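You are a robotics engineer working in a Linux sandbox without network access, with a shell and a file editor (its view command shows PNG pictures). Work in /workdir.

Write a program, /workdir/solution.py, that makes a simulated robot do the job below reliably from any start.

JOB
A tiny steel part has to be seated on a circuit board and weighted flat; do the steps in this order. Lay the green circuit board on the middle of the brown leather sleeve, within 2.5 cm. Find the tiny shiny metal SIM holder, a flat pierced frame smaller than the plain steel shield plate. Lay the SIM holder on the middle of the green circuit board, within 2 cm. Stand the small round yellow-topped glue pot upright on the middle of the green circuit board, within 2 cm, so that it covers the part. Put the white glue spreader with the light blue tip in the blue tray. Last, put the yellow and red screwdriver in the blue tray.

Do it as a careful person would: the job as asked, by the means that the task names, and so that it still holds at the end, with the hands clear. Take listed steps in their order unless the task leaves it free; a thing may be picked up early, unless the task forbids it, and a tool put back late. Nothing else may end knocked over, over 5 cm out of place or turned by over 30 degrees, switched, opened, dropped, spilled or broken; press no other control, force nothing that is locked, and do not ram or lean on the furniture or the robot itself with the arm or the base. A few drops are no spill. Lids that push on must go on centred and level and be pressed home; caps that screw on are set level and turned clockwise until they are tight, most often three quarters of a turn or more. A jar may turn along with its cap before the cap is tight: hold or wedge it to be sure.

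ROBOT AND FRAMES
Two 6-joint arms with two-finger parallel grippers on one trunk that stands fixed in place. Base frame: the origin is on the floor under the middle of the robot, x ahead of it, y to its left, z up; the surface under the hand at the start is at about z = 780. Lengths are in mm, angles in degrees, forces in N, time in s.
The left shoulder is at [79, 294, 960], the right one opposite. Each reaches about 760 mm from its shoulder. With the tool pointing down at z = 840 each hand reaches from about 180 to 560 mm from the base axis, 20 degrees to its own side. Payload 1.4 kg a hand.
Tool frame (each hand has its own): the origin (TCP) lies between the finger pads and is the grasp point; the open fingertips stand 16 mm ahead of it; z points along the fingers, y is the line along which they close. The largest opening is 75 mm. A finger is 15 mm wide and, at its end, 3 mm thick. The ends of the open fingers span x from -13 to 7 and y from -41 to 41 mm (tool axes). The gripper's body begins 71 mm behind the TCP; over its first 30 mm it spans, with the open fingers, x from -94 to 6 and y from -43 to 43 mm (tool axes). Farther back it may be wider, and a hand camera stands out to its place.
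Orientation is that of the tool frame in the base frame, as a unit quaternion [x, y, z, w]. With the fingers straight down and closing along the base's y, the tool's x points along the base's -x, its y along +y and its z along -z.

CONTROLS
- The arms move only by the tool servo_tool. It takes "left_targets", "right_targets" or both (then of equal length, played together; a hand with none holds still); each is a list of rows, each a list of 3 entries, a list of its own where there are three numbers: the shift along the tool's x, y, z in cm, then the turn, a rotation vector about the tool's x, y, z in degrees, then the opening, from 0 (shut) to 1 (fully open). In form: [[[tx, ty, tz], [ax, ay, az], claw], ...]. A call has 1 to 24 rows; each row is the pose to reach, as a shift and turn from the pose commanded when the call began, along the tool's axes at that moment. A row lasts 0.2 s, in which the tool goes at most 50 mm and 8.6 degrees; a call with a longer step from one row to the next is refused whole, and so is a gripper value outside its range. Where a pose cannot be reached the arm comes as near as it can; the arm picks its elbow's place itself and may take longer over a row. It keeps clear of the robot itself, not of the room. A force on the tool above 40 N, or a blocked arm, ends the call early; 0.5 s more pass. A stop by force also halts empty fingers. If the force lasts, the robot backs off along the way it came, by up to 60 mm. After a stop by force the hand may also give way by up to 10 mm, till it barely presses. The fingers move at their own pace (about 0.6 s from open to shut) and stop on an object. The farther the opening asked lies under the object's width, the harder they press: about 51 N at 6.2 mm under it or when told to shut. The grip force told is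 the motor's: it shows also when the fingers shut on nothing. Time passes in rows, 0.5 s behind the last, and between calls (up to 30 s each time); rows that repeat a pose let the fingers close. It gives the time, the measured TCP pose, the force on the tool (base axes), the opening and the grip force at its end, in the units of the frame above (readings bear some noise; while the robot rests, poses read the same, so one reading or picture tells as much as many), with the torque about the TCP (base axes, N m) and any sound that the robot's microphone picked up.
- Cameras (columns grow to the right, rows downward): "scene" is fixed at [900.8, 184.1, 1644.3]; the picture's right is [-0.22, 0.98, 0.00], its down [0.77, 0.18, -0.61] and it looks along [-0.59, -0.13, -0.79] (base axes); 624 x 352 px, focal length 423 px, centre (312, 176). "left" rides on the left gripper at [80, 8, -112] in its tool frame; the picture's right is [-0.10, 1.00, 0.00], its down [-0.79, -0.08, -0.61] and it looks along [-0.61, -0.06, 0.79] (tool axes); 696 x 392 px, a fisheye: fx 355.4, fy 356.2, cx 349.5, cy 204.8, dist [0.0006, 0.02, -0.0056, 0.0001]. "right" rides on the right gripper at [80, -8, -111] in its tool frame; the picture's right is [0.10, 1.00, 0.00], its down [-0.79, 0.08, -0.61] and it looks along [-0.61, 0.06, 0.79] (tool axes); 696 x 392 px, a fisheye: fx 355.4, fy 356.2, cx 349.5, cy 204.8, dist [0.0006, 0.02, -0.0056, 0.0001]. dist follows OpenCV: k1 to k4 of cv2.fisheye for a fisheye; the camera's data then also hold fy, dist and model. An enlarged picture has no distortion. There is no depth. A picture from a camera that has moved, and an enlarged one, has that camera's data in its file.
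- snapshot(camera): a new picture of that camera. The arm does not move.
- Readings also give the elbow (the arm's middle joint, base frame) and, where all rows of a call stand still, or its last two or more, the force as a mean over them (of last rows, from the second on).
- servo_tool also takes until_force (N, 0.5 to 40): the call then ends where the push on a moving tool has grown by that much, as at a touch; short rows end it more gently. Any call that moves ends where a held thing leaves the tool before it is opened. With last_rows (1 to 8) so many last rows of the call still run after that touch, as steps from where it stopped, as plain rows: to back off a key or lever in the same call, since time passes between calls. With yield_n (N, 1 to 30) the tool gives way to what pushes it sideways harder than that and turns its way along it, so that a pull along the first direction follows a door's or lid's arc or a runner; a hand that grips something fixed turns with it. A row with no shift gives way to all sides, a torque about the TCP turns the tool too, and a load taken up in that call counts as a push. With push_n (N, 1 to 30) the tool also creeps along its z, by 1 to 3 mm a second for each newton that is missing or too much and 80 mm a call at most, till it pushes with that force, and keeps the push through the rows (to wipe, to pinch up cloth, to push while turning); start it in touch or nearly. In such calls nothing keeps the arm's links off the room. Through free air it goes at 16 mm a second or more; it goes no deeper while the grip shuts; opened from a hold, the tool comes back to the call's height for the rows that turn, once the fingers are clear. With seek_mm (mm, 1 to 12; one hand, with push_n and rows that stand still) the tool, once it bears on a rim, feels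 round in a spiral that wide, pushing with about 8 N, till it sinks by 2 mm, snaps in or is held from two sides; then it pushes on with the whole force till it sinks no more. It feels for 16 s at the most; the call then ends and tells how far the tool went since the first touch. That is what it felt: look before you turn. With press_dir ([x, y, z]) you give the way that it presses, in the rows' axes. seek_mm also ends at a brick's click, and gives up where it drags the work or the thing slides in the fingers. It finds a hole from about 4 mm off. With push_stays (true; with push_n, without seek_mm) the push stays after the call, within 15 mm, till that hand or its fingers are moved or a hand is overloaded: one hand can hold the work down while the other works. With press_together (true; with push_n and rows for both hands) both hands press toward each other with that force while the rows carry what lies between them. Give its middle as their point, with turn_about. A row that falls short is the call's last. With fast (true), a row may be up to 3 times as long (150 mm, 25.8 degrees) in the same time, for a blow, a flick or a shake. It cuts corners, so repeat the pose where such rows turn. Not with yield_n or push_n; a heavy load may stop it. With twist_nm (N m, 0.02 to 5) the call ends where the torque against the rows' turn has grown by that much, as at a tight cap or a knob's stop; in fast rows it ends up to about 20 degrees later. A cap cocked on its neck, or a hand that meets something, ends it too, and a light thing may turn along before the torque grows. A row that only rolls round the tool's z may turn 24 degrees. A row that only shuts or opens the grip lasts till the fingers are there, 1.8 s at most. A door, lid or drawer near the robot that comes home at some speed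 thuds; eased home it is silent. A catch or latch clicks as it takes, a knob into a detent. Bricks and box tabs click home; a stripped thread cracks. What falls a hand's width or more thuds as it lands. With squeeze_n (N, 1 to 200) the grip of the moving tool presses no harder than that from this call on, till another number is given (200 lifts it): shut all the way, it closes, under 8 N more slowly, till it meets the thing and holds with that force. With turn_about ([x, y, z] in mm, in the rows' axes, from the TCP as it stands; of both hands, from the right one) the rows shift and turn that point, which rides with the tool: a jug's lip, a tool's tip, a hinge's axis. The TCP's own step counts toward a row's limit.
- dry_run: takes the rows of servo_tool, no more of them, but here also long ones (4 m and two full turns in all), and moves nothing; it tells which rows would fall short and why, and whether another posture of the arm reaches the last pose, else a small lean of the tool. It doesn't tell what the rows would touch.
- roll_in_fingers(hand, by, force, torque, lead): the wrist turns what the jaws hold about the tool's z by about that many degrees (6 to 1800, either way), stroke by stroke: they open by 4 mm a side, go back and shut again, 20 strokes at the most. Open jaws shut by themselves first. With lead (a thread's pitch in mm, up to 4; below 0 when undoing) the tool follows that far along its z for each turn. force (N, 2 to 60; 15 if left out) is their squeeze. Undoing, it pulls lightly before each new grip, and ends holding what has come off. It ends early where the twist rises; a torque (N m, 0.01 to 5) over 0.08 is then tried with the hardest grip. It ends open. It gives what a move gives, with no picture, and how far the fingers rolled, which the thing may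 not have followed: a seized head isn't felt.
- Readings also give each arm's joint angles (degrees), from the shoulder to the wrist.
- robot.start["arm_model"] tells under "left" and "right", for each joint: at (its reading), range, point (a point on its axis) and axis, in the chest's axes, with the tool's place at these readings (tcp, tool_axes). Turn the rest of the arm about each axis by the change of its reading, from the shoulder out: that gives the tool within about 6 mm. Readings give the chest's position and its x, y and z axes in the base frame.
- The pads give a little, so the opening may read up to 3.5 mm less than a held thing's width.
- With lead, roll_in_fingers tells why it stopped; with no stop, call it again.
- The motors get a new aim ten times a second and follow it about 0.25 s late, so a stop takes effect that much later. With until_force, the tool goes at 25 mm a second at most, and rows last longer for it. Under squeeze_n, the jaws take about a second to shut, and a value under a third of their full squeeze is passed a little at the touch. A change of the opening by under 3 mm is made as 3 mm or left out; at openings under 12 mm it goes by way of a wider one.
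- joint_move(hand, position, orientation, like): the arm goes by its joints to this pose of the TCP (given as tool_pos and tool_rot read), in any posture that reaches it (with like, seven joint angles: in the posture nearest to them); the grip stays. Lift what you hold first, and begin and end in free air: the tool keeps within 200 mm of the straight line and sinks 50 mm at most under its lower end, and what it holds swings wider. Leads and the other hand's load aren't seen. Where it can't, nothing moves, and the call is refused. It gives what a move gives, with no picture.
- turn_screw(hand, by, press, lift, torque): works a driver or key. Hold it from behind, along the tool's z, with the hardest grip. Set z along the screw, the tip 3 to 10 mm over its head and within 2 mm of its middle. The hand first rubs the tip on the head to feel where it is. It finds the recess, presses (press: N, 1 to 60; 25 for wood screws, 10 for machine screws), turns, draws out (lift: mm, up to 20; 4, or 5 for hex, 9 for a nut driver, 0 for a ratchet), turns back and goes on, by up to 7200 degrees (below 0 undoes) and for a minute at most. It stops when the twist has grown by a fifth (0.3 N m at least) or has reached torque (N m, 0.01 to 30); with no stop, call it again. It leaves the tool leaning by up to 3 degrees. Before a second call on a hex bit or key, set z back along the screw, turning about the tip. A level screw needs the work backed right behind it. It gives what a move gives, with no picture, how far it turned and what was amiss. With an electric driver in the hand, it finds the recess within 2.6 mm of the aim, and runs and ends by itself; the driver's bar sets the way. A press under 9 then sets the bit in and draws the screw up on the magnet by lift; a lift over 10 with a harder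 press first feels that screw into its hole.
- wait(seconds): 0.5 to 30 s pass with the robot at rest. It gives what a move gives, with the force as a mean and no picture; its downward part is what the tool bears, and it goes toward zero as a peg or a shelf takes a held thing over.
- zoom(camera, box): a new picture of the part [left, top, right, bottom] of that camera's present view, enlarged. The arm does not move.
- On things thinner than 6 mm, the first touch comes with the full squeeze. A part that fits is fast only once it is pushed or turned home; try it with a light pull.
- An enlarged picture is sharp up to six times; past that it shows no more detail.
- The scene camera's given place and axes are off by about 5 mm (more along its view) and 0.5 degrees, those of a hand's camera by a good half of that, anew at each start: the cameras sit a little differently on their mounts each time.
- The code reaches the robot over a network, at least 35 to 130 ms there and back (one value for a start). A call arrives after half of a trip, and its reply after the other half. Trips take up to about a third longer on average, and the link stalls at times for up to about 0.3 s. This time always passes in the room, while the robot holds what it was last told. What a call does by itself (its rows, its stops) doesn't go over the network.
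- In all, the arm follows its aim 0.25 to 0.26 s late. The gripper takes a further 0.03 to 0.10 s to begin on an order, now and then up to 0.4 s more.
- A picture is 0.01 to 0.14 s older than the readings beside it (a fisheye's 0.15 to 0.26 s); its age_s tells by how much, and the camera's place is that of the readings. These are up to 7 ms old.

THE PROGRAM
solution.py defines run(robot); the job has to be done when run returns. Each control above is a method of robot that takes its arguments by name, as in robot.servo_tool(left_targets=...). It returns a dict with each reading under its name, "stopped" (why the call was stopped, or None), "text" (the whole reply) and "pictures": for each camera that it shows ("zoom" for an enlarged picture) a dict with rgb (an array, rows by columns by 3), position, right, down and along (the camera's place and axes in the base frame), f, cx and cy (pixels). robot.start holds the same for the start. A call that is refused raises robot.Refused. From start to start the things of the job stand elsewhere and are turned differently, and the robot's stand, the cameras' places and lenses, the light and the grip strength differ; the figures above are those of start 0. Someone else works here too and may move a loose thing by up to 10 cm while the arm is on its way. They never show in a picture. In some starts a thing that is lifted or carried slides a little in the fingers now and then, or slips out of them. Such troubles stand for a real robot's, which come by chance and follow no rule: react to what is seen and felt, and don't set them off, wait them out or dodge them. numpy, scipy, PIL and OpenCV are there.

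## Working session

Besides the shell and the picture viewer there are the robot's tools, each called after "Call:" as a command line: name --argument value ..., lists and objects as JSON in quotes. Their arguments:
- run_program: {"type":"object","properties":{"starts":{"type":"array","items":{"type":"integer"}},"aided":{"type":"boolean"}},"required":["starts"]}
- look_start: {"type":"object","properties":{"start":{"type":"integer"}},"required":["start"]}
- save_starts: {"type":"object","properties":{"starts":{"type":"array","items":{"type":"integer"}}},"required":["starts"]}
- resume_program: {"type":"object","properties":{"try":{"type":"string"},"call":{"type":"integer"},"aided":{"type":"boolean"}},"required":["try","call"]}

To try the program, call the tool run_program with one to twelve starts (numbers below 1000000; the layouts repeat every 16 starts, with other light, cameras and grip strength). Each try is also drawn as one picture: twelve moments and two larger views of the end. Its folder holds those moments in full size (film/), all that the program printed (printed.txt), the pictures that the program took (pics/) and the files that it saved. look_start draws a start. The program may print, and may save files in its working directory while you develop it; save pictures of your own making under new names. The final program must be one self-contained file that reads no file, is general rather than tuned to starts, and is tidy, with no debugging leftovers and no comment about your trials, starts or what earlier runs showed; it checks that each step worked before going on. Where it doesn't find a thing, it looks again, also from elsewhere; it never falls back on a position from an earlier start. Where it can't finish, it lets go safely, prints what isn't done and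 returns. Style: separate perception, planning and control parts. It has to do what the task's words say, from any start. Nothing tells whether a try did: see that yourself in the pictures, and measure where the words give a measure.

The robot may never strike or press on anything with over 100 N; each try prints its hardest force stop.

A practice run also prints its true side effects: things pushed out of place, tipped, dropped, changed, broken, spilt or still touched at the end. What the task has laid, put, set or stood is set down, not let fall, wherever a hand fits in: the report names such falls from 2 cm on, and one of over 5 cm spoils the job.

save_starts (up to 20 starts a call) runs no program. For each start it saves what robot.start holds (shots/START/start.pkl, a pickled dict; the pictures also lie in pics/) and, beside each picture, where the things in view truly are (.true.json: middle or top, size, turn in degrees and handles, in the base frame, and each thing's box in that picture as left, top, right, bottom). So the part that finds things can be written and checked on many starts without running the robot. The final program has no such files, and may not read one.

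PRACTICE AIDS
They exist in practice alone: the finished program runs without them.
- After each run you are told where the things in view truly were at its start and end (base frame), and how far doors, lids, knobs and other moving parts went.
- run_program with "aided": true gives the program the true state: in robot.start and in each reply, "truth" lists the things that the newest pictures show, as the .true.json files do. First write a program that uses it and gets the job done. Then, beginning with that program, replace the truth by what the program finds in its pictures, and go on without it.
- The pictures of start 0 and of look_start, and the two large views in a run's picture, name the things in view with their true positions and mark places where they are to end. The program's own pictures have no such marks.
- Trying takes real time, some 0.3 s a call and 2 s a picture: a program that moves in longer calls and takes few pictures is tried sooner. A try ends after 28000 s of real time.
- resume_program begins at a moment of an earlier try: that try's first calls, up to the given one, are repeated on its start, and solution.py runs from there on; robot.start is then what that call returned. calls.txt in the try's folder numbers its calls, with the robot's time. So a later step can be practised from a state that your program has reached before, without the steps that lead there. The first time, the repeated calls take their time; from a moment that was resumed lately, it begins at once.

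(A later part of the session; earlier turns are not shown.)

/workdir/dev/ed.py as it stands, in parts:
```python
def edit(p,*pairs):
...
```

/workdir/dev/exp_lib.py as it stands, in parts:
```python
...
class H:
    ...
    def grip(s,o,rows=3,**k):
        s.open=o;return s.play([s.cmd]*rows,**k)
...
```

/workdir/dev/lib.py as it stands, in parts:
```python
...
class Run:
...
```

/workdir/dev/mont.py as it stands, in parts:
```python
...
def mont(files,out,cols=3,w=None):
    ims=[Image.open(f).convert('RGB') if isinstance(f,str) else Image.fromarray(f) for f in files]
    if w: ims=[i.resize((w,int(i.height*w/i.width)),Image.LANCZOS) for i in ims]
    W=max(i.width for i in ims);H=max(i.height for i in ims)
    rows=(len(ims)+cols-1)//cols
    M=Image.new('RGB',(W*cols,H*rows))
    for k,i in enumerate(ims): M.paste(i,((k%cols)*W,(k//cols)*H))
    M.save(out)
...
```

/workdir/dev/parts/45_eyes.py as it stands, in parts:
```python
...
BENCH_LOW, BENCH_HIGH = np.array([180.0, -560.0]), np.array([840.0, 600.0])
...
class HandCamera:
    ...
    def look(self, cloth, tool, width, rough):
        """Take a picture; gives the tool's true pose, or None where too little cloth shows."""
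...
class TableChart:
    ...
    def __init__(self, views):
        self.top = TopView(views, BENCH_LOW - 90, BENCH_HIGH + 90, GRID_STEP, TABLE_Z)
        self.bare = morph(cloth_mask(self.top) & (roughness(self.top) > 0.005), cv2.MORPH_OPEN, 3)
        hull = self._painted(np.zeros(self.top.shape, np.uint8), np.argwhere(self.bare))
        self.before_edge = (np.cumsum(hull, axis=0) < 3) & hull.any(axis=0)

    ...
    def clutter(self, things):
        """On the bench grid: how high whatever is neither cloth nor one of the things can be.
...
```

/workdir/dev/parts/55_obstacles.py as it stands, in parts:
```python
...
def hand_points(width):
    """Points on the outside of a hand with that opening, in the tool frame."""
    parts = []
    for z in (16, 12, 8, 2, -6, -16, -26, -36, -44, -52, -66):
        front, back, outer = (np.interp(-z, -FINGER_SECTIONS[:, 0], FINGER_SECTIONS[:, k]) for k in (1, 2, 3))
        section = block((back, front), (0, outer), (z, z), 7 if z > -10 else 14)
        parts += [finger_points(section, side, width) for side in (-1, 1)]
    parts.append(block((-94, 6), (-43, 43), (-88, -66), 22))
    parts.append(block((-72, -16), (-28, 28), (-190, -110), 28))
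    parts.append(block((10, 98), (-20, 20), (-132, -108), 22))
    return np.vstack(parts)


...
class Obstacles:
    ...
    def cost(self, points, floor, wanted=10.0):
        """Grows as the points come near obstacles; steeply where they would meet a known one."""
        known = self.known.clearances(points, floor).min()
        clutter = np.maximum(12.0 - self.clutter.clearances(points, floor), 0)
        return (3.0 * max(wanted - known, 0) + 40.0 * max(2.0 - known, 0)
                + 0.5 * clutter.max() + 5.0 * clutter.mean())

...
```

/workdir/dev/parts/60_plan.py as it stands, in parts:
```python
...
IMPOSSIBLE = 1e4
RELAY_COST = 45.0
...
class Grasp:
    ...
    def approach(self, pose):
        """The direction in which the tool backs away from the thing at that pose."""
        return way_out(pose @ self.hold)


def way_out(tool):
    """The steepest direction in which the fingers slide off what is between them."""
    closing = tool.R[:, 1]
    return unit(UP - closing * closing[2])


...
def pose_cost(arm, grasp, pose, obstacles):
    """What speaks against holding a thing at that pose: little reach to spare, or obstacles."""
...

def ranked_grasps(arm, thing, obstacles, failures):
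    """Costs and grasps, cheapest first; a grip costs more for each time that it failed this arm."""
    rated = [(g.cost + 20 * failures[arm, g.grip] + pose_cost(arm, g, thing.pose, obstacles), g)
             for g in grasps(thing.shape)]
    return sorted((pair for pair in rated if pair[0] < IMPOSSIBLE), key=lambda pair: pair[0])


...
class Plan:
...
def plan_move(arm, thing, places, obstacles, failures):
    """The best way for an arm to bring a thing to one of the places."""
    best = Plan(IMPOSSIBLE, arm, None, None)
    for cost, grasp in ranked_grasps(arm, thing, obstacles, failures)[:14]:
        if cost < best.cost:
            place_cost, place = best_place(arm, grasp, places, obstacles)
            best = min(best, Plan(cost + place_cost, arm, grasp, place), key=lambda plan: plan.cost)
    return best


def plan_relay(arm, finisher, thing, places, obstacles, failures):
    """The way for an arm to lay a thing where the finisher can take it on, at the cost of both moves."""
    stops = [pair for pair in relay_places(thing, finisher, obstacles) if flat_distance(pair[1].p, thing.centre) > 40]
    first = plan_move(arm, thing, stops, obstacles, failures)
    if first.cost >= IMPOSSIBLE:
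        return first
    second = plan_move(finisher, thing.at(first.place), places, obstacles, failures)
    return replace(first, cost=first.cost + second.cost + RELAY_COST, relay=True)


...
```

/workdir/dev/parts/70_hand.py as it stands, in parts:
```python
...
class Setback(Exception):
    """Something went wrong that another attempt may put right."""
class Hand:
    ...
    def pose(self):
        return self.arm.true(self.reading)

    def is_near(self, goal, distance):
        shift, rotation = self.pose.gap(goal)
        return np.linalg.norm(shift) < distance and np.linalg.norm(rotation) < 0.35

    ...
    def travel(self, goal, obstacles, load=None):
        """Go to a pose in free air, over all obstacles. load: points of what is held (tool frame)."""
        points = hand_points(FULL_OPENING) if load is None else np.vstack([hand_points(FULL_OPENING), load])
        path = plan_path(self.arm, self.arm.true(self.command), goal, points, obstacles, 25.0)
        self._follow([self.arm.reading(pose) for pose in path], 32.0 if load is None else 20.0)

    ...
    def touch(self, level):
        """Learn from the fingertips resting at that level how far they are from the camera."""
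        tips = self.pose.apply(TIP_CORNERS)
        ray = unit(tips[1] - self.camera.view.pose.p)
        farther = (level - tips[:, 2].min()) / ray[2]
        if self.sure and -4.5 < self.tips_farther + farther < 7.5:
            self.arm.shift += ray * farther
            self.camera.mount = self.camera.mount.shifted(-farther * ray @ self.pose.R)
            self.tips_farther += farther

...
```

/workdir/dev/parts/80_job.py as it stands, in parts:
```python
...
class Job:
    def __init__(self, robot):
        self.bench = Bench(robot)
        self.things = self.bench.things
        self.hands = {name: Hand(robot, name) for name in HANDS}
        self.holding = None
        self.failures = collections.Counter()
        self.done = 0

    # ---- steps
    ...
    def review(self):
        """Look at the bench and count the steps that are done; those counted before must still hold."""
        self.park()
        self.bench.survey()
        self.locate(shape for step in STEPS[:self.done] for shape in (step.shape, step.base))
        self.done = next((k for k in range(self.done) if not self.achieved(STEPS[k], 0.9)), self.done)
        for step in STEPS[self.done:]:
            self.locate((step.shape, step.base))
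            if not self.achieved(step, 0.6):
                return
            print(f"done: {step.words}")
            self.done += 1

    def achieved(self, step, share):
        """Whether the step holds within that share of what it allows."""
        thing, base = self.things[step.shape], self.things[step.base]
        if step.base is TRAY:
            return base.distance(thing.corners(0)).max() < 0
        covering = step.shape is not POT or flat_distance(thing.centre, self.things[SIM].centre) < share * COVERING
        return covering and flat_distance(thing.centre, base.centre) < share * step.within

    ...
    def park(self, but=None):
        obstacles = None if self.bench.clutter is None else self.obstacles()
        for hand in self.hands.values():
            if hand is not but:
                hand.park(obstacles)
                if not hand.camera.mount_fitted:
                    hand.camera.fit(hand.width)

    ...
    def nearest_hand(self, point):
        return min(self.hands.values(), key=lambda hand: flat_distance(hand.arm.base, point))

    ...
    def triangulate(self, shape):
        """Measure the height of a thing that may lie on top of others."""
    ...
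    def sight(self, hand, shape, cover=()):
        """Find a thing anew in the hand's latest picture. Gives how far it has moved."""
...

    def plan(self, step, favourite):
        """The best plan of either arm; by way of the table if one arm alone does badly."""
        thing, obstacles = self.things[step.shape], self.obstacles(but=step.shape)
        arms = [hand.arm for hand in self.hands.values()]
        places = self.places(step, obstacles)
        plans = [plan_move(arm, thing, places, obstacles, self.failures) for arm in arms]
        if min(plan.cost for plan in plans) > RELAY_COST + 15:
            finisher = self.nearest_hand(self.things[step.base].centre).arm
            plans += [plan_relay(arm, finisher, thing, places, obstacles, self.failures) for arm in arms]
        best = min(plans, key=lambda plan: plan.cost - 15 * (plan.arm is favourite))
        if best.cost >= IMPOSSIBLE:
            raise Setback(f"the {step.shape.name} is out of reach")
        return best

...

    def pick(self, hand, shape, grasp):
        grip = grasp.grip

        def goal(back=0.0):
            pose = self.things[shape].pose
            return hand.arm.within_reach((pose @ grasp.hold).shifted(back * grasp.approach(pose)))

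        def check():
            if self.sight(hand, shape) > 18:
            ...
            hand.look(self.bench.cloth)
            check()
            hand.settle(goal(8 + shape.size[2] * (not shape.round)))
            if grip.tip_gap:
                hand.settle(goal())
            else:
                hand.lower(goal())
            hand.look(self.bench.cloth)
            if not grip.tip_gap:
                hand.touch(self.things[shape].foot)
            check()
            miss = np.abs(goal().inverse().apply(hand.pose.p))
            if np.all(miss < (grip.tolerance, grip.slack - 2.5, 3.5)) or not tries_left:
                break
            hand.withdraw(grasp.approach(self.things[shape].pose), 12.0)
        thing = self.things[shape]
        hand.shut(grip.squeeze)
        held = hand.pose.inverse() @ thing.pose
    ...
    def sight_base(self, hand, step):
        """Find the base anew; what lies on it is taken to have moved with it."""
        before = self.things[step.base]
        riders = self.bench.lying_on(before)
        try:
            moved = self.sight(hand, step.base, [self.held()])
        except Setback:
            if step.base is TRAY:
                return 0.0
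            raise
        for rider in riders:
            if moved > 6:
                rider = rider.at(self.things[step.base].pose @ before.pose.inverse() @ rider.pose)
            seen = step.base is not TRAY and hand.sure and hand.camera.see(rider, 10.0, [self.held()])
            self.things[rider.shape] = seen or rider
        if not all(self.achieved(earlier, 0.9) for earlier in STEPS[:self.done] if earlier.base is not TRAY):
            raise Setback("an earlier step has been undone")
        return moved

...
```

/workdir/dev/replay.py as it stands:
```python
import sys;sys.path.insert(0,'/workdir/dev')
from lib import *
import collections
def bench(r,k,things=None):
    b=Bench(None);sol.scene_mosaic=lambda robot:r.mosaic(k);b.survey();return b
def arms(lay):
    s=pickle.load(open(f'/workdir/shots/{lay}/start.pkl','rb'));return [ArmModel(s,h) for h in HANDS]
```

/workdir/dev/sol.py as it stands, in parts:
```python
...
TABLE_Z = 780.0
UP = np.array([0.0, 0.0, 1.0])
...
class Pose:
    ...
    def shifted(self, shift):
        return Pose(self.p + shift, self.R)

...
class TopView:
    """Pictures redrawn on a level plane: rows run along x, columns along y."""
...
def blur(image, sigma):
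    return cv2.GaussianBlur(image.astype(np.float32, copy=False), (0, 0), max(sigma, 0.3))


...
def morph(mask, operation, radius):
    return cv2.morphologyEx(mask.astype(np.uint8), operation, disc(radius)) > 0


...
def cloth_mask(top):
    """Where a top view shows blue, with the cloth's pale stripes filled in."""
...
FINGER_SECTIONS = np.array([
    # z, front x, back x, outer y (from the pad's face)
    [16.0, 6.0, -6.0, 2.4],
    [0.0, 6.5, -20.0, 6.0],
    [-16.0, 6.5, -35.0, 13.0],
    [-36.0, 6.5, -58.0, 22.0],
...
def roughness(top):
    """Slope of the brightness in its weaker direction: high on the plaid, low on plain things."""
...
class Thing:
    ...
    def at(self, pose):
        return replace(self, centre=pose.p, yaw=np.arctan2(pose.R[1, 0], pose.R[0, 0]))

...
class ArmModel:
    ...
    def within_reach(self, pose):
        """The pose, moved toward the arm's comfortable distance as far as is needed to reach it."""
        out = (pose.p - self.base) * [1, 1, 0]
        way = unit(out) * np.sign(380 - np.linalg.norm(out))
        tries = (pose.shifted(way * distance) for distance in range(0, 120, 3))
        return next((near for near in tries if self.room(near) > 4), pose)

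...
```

View /tmp/a.png

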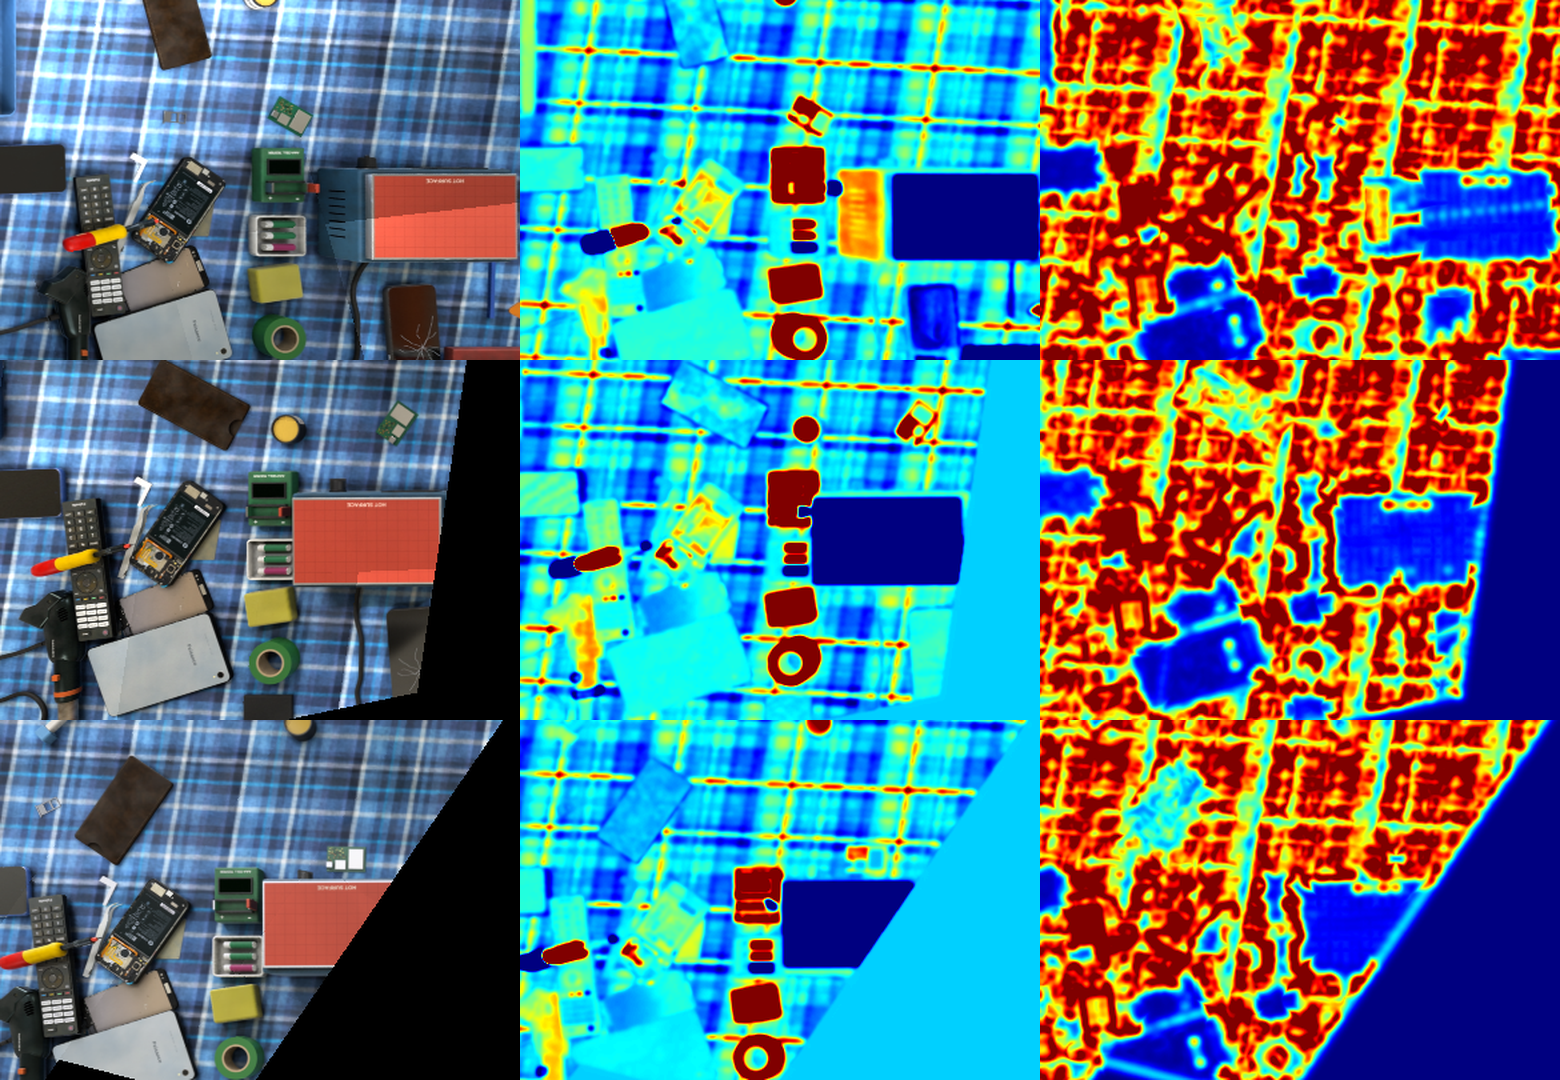

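```bash
cd /workdir; for d in runs/014* runs/015*; do echo $d $(grep " touch " $d/trace.txt | awk '{print $4}'); done; grep -n -B12 -A22 "left the tool" runs/015_start15/trace.txt | cut -c1-190 | head -60
```

```text
runs/014_start14 1.0 0.4 0.5
runs/014_start27 4.1 6.4 4.2
runs/014_start3 1.4 1.4 1.5 1.6
runs/014_start7 0.3 1.0 1.4
runs/015_start13 7.3 0.0
runs/015_start15 1.7 1.7 -2.8 2.0
runs/015_start5 0.8 0.9 1.0 1.1
runs/015_start9 1.4 1.6 1.5
42-107 105s/265 see r16 holder [489.7  89.7 781. ] y58 s0.62 T[487  90 781] y58 t0 d[ 0.1 -0.3  0. ]
43-107 105s/265 plan left cost 0 relay False tilt 0 spin 0 w20 place [303.3 242.  789. ]
44-110 113s/273 settle 2 err[0.9 0.3 1.4] [-0.2 -0.4 -0.1] lag[ 1.2 -0.7  6.9]
45-112 114s/276 look left True d[ 2.3 -6.4  2.1] E[-2.   2.4 -0.8]
46-113 114s/277 see r16 holder [489.6  89.8 781. ] y58 s0.64 T[487  90 781] y58 t0 d[-0.  0.  0.]
47-114 116s/279 settle 1 err[ 1.4 -0.2  1.3] [-0.1  0.1 -0.4] lag[ 2.4 -0.8  7. ]
48-120 122s/287 lower 6 err[ 0.1 -0.6 -0.1] [-0.2 -0.4  0.2] p[480.7  74.8 795.9] lag[ 2.6 -3.  11.8] F[0 0 3] w36.0 f0.1
49-122 123s/290 look left True d[ 2.2 -5.7  2.2] E[-2.1  2.4 -0.7]
50-122 123s/290 touch 1.7
51-123 123s/292 see r16 holder [489.6  89.9 781. ] y58 s0.62 T[487  90 781] y58 t0 d[-0.   0.1  0. ]
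52-125 127s/299 shut 2 p[478.5  77.2 795.9] lag[ 0.5 -1.3 11.7] F[-5  2  2] w19.6 f6.4
53-134 136s/320 withdraw 9 p[477.9  77.6 817. ] lag[-3.2  1.5 -9.2] F[-1  0 -2] w19.6 f6.1
54:135 141s/333 travel !! Setback('stopped in row 19 (left hand): the held thing left the tool; the commanded pose is now the measured one')
55:135 141s/333 deliver !! Setback('stopped in row 19 (left hand): the held thing left the tool; the commanded pose is now the measured one')
56-140 147s/341 withdraw 4 p[345.  238.4 861.3] lag[-2.5  0.8 -3.5] F[ 2 -2 -3] w30.0 f0.0
57-140 147s/341 let_go --------
58-141 150s/345 travel 1 p[224.1 415.4 982.3] lag[2.  1.  0.1] F[2 1 0] w75.2 f0.0
59-166 150s/367 survey tray 0.62 sleeve 0.94 board 0.85 holder -1.00 pot 0.94 spread 0.83 screwd 0.98
60-166 150s/367 confirm True board [303.3 242.  786. ] y176 s0.85 T[301 243 786] y176 t0
61-166 150s/380 confirm True holder [333.  228.2 789. ] y-159 s0.52 T[330 230 788] y202 t8
62-166 150s/380 confirm True board [303.3 242.  786. ] y176 s0.85 T[301 243 786] y176 t0
63-166 150s/380 review ======== done 1
64-166 150s/380 plan left cost 20 relay False tilt 0 spin 0 w20 place [303.3 242.  789. ]
65-167 171s/404 travel 1 p[349.8 234.1 871.8] lag[ 0.9 -0.2  3.8] F[-1  1  2] w75.2 f0.1
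66-169 172s/407 look left True d[ 3.6 -0.5  1.2] E[-0.  -3.2 -0.9]
67-170 172s/410 see r16 holder [333.4 228.8 789. ] y-157 s0.61 T[330 230 788] y202 t8 d[0.3 0.6 0. ]
68-170 172s/410 plan left cost 20 relay False tilt 0 spin 0 w20 place [303.3 242.  789. ]
69-173 180s/422 settle 2 err[-0.4  1.1  0.3] [ 0.3 -0.1 -0.1] lag[-2.4  2.7  1.4]
70-175 181s/425 look left True d[ 3.9  0.  -0.3] E[ 0.  -3.3 -1. ]
71-176 181s/427 see r16 holder [333.3 228.7 789. ] y-158 s0.61 T[330 230 788] y202 t8 d[-0.1 -0.1  0. ]
72-178 184s/431 settle 2 err[ 0.4 -0.4 -0.7] [-0.4  0.   0.1] lag[1.1 1.3 1.5]
73-188 193s/450 lower 10 err[ 0.7 -0.4 -3.8] [-0. -0.  0.] p[349.6 234.7 800.2] lag[ 4.1 -1.3 12.8] F[-3  0  8] w35.2 f0.0
74-190 194s/454 look left True d[ 4.  -1.2 -0.3] E[ 0.1 -3.3 -0.7]
75-190 194s/454 touch -2.8
76-191 194s/456 see r16 holder [333.2 228.5 789. ] y-157 s0.59 T[330 230 788] y202 t8 d[-0.1 -0.2  0. ]
77-193 199s/469 shut 2 p[348.  232.1 804.1] lag[ 4.6 -2.  12.9] F[1 0 9] w19.2 f5.6
```

```bash
cd /workdir; grep -n -B12 -A1 "left the tool" runs/015_start5/trace.txt | cut -c1-190 | head -20; grep -n "plan\|shut" runs/015_start5/trace.txt | cut -c1-190
```

```text
41-109 108s/272 look left True d[ 7.2 -6.3  1.3] E[-1.8 -2.4  1.3]
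42-110 108s/274 see r16 holder [531.4 110.9 781. ] y159 s0.77 T[523 116 781] y159 t0 d[0.2 0.1 0. ]
43-110 108s/274 plan left cost 46 relay False tilt 25 spin 0 w16 place [440.5 213.6 789. ]
44-114 117s/283 settle 2 err[-0.2 -0.7 -1.4] [ 0.2  0.3 -0.2] lag[-1.1  0.4 -7.3]
45-116 118s/285 look left True d[ 7.4 -6.3  3.4] E[-1.5 -2.5  1.1]
46-117 118s/287 see r16 holder [531.6 110.8 781. ] y159 s0.89 T[523 116 781] y159 t0 d[ 0.2 -0.1  0. ]
47-121 124s/293 settle 4 err[ 0.6  0.  -0.1] [ 0.2 -0.2  0. ] lag[0.4 0.5 4. ]
48-128 130s/302 lower 7 err[ 0.8 -0.2 -0.8] [-0.1 -0.3 -0. ] p[532.4 110.6 796.6] lag[ 4.5 -1.7 12.5] F[-4  1  3] w32.9 f0.1
49-130 131s/304 look left True d[ 7.4 -7.1  4.3] E[-1.4 -2.6  1.2]
50-130 131s/304 touch 0.9
51-131 131s/306 see r16 holder [531.6 110.6 781. ] y159 s0.88 T[523 116 781] y159 t0 d[ 0.  -0.1  0. ]
52-133 136s/315 shut 2 p[533.7 109.3 797.5] lag[ 5.7 -2.1 12.5] F[0 1 3] w15.4 f6.5
53:137 141s/326 withdraw !! Setback('stopped in row 2 (left hand): the held thing left the tool; the commanded pose is now the measured one')
54:137 141s/326 pick !! Setback('stopped in row 2 (left hand): the held thing left the tool; the commanded pose is now the measured one')
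55-143 148s/335 withdraw 5 p[530.5 110.3 827.8] lag[ -3.    1.8 -11. ] F[ 1  0 -3] w29.9 f0.1
7:28 3s/91 plan left cost 4 relay False tilt 0 spin 0 w38 place [440.6 214.3 786. ]
11:32 39s/134 plan left cost 4 relay False tilt 0 spin 0 w38 place [440.6 214.3 786. ]
20:52 62s/170 shut 2 p[499.4 349.8 796. ] lag[ 4.6 -1.2 11.3] F[4 0 4] w37.3 f12.8
39:106 96s/257 plan left cost 32 relay False tilt 12 spin 0 w20 place [440.5 213.6 789. ]
43:110 108s/274 plan left cost 46 relay False tilt 25 spin 0 w16 place [440.5 213.6 789. ]
52:133 136s/315 shut 2 p[533.7 109.3 797.5] lag[ 5.7 -2.1 12.5] F[0 1 3] w15.4 f6.5
63:169 153s/364 plan left cost 47 relay False tilt 12 spin 0 w20 place [440.5 213.6 789. ]
67:173 164s/382 plan left cost 45 relay False tilt 12 spin 0 w20 place [440.5 213.6 789. ]
76:190 186s/426 shut 2 p[544.8 104.4 797.1] lag[ 1.  -0.  11.2] F[ 5 -3  4] w19.3 f10.6
98:247 241s/566 plan left cost 0 relay False tilt 0 spin 0 w42 place [439.1 214.5 802.5]
102:251 245s/574 plan left cost 0 relay False tilt 0 spin 0 w42 place [439.1 214.5 802.5]
110:265 262s/599 shut 2 p[335.6 346.5 799.6] lag[0.3 2.3 1.5] F[-1  1  1] w40.7 f16.1
130:327 308s/712 plan right cost 33 relay False tilt 0 spin 0 w11 place [ 372.3 -224.3  792. ]
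134:331 320s/729 plan right cost 33 relay False tilt 0 spin 0 w11 place [ 372.3 -224.3  792. ]
143:349 344s/770 shut 2 p[321.3 -66.  796.1] lag[ 4.1 -0.5 11.7] F[-1  0  8] w9.2 f29.7
170:419 404s/921 plan right cost 75 relay False tilt 45 spin 45 w21 place [ 484.1 -248.6  793.5]
175:425 422s/947 plan right cost 83 relay False tilt 48 spin 40 w21 place [ 492.1 -264.6  793.5]
179:430 435s/969 plan right cost 72 relay False tilt 45 spin 45 w21 place [ 484.1 -248.6  793.5]
183:434 447s/991 plan right cost 78 relay False tilt 40 spin 40 w21 place [ 484.1 -248.6  793.5]
191:452 474s/1039 shut 2 p[696.  -43.5 819.7] lag[0.4 3.  8.6] F[-3  0  2] w20.0 f41.6
```

```bash
cd /workdir; cat > /tmp/e.py <<'E'
import sys;sys.path.insert(0,'/workdir/dev')
from ed import edit
edit('45_eyes.py',
('''        self.bare = morph(cloth_mask(self.top) & (roughness(self.top) > 0.005), cv2.MORPH_OPEN, 3)
''','''        r, g, b = np.moveaxis(blur(self.top.rgb, 0.7) + 10, -1, 0)
        greenish = morph(g * g > 1.16 * r * b, cv2.MORPH_OPEN, 3)
        self.bare = morph(cloth_mask(self.top) & ~greenish & (roughness(self.top) > 0.005), cv2.MORPH_OPEN, 3)
'''))
edit('55_obstacles.py',
('''    """Points on the outside of a hand with that opening, in the tool frame."""
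    parts = []
    for z in (16, 12, 8, 2, -6, -16, -26, -36, -44, -52, -66):
        front, back, outer = (np.interp(-z, -FINGER_SECTIONS[:, 0], FINGER_SECTIONS[:, k]) for k in (1, 2, 3))
''','''    """Points on the hull of a hand with that opening, in the tool frame."""
    parts, hull = [], FINGER_SECTIONS[[0, -2, -1]]
    for z in (16, 12, 8, 2, -6, -16, -26, -36, -44, -52, -66):
        front, back, outer = (np.interp(-z, -hull[:, 0], hull[:, k]) for k in (1, 2, 3))
'''),
('''                + 0.5 * clutter.max() + 5.0 * clutter.mean())''',
 '''                + 0.5 * clutter.max() + 5.0 * clutter.mean() + 3.0 * np.clip(clutter.max() - 4, 0, 7))'''))
edit('60_plan.py',
('''        return way_out(pose @ self.hold)
''','''        return way_out(pose @ self.hold)

    def vantage(self, pose):
        """Where the tool takes a last look before it comes down on the thing at that pose."""
        return (pose @ self.hold).shifted(32 * (self.approach(pose) + UP))
'''),
('''    """Costs and grasps, cheapest first; a grip costs more for each time that it failed this arm."""
    rated = [(g.cost + 20 * failures[arm, g.grip] + pose_cost(arm, g, thing.pose, obstacles), g)
''','''    """Costs and grasps, cheapest first. bias(arm, grasp, pose) adds the caller's own cost."""
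    rated = [(g.cost + bias(arm, g, thing.pose) + pose_cost(arm, g, thing.pose, obstacles), g)
'''),('failures','bias'))
edit('80_job.py',
(('    def plan(self, step','    def pick('),'''    def plan(self, step, hand):
        """The best plan of either arm; by way of the table if one arm alone does badly.

        Grips that have failed are avoided, and a hand that is already in place is favoured.
        """
        def bias(arm, grasp, pose):
            ready = hand is not None and hand.arm is arm and hand.is_near(grasp.vantage(pose), 45.0)
            return 20.0 * self.failures[arm, grasp.grip] - 22.0 * ready

        thing, obstacles = self.things[step.shape], self.obstacles(but=step.shape)
        arms = [hand.arm for hand in self.hands.values()]
        places = self.places(step, obstacles)
        plans = [plan_move(arm, thing, places, obstacles, bias) for arm in arms]
        if min(plan.cost for plan in plans) > RELAY_COST + 15:
            finisher = self.nearest_hand(self.things[step.base].centre).arm
            plans += [plan_relay(arm, finisher, thing, places, obstacles, bias) for arm in arms]
        best = min(plans, key=lambda plan: plan.cost)
        if best.grasp is None:
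            raise Setback(f"the {step.shape.name} is out of reach")
        return best

    def approach(self, step):
        """Bring a hand above the thing, with a plan that fits what it sees from there."""
        shape, hand = step.shape, None
        self.fallen.discard(shape)
        if shape.round:
            self.triangulate(shape)
        for _ in range(5):
            plan = self.plan(step, hand)
            vantage = plan.arm.within_reach(plan.grasp.vantage(self.things[shape].pose))
            if hand and hand.arm is plan.arm and hand.is_near(vantage, 45.0):
                return hand, plan
            hand = self.hands[plan.arm.name]
            self.park(but=hand)
            hand.travel(vantage, self.obstacles())
            hand.look(self.bench.cloth)
            self.sight(hand, shape)
        raise Setback(f"the {shape.name} does not stay put")

'''),
('''        self.done = 0
''','''        self.fallen = set()
        self.done = 0
'''),
('if not self.achieved(step, 0.6):','if step.shape in self.fallen or not self.achieved(step, 0.6):'),
('''            if not grip.tip_gap:
                hand.touch(self.things[shape].foot)''','''            if not grip.tip_gap and self.things[shape].foot < TABLE_Z + 1:
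                hand.touch(TABLE_Z)'''),
('''            except Setback:
                pass
''','''            except Setback:
                self.fallen.add(thing.shape)
'''))
edit('60_plan.py',
('''    if first.cost >= IMPOSSIBLE:
        return first
    second = plan_move(finisher, thing.at(first.place), places, obstacles, bias)
    return replace(first, cost=first.cost + second.cost + RELAY_COST, relay=True)''',
'''    if first.grasp is None:
        return first
    second = plan_move(finisher, thing.at(first.place), places, obstacles, bias)
    return replace(first, cost=first.cost + second.cost + RELAY_COST, relay=True) if second.grasp else second'''),
('''            best = min(best, Plan(cost + place_cost, arm, grasp, place), key=lambda plan: plan.cost)
''','''            if place is not None and cost + place_cost < best.cost:
                best = Plan(cost + place_cost, arm, grasp, place)
'''),
('return sorted((pair for pair in rated if pair[0] < IMPOSSIBLE)','return sorted((pair for pair in rated if pair[0] < IMPOSSIBLE / 2)'))
edit('70_hand.py',('-4.5 < self.tips_farther + farther < 7.5','-3.5 < self.tips_farther + farther < 6.8'))
E
python /tmp/e.py; dev/build.sh; cat > /tmp/t.py <<'E'
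import sys;sys.path.insert(0,'/workdir/dev')
from replay import *
ims=[]
for tag in ('015_start13','015_start9','014_start27','014_start7'):
    r=Run(tag);b=bench(r,0)
    top=TopView(b.views,BENCH_LOW,BENCH_HIGH,1.5,780)
    im=np.clip(top.rgb,0,255).astype(np.uint8)
    cl=cv2.resize(b.clutter,im.shape[1::-1],interpolation=cv2.INTER_NEAREST)
    h=cv2.applyColorMap((cl*3.3).astype(np.uint8),cv2.COLORMAP_JET)[...,::-1]
    ims.append(np.where(cl[...,None]>0,(0.5*im+0.5*h).astype(np.uint8),im))
mont(ims,'/tmp/a.png',2,None)
E
python /tmp/t.py
```

```text
(no output)
```

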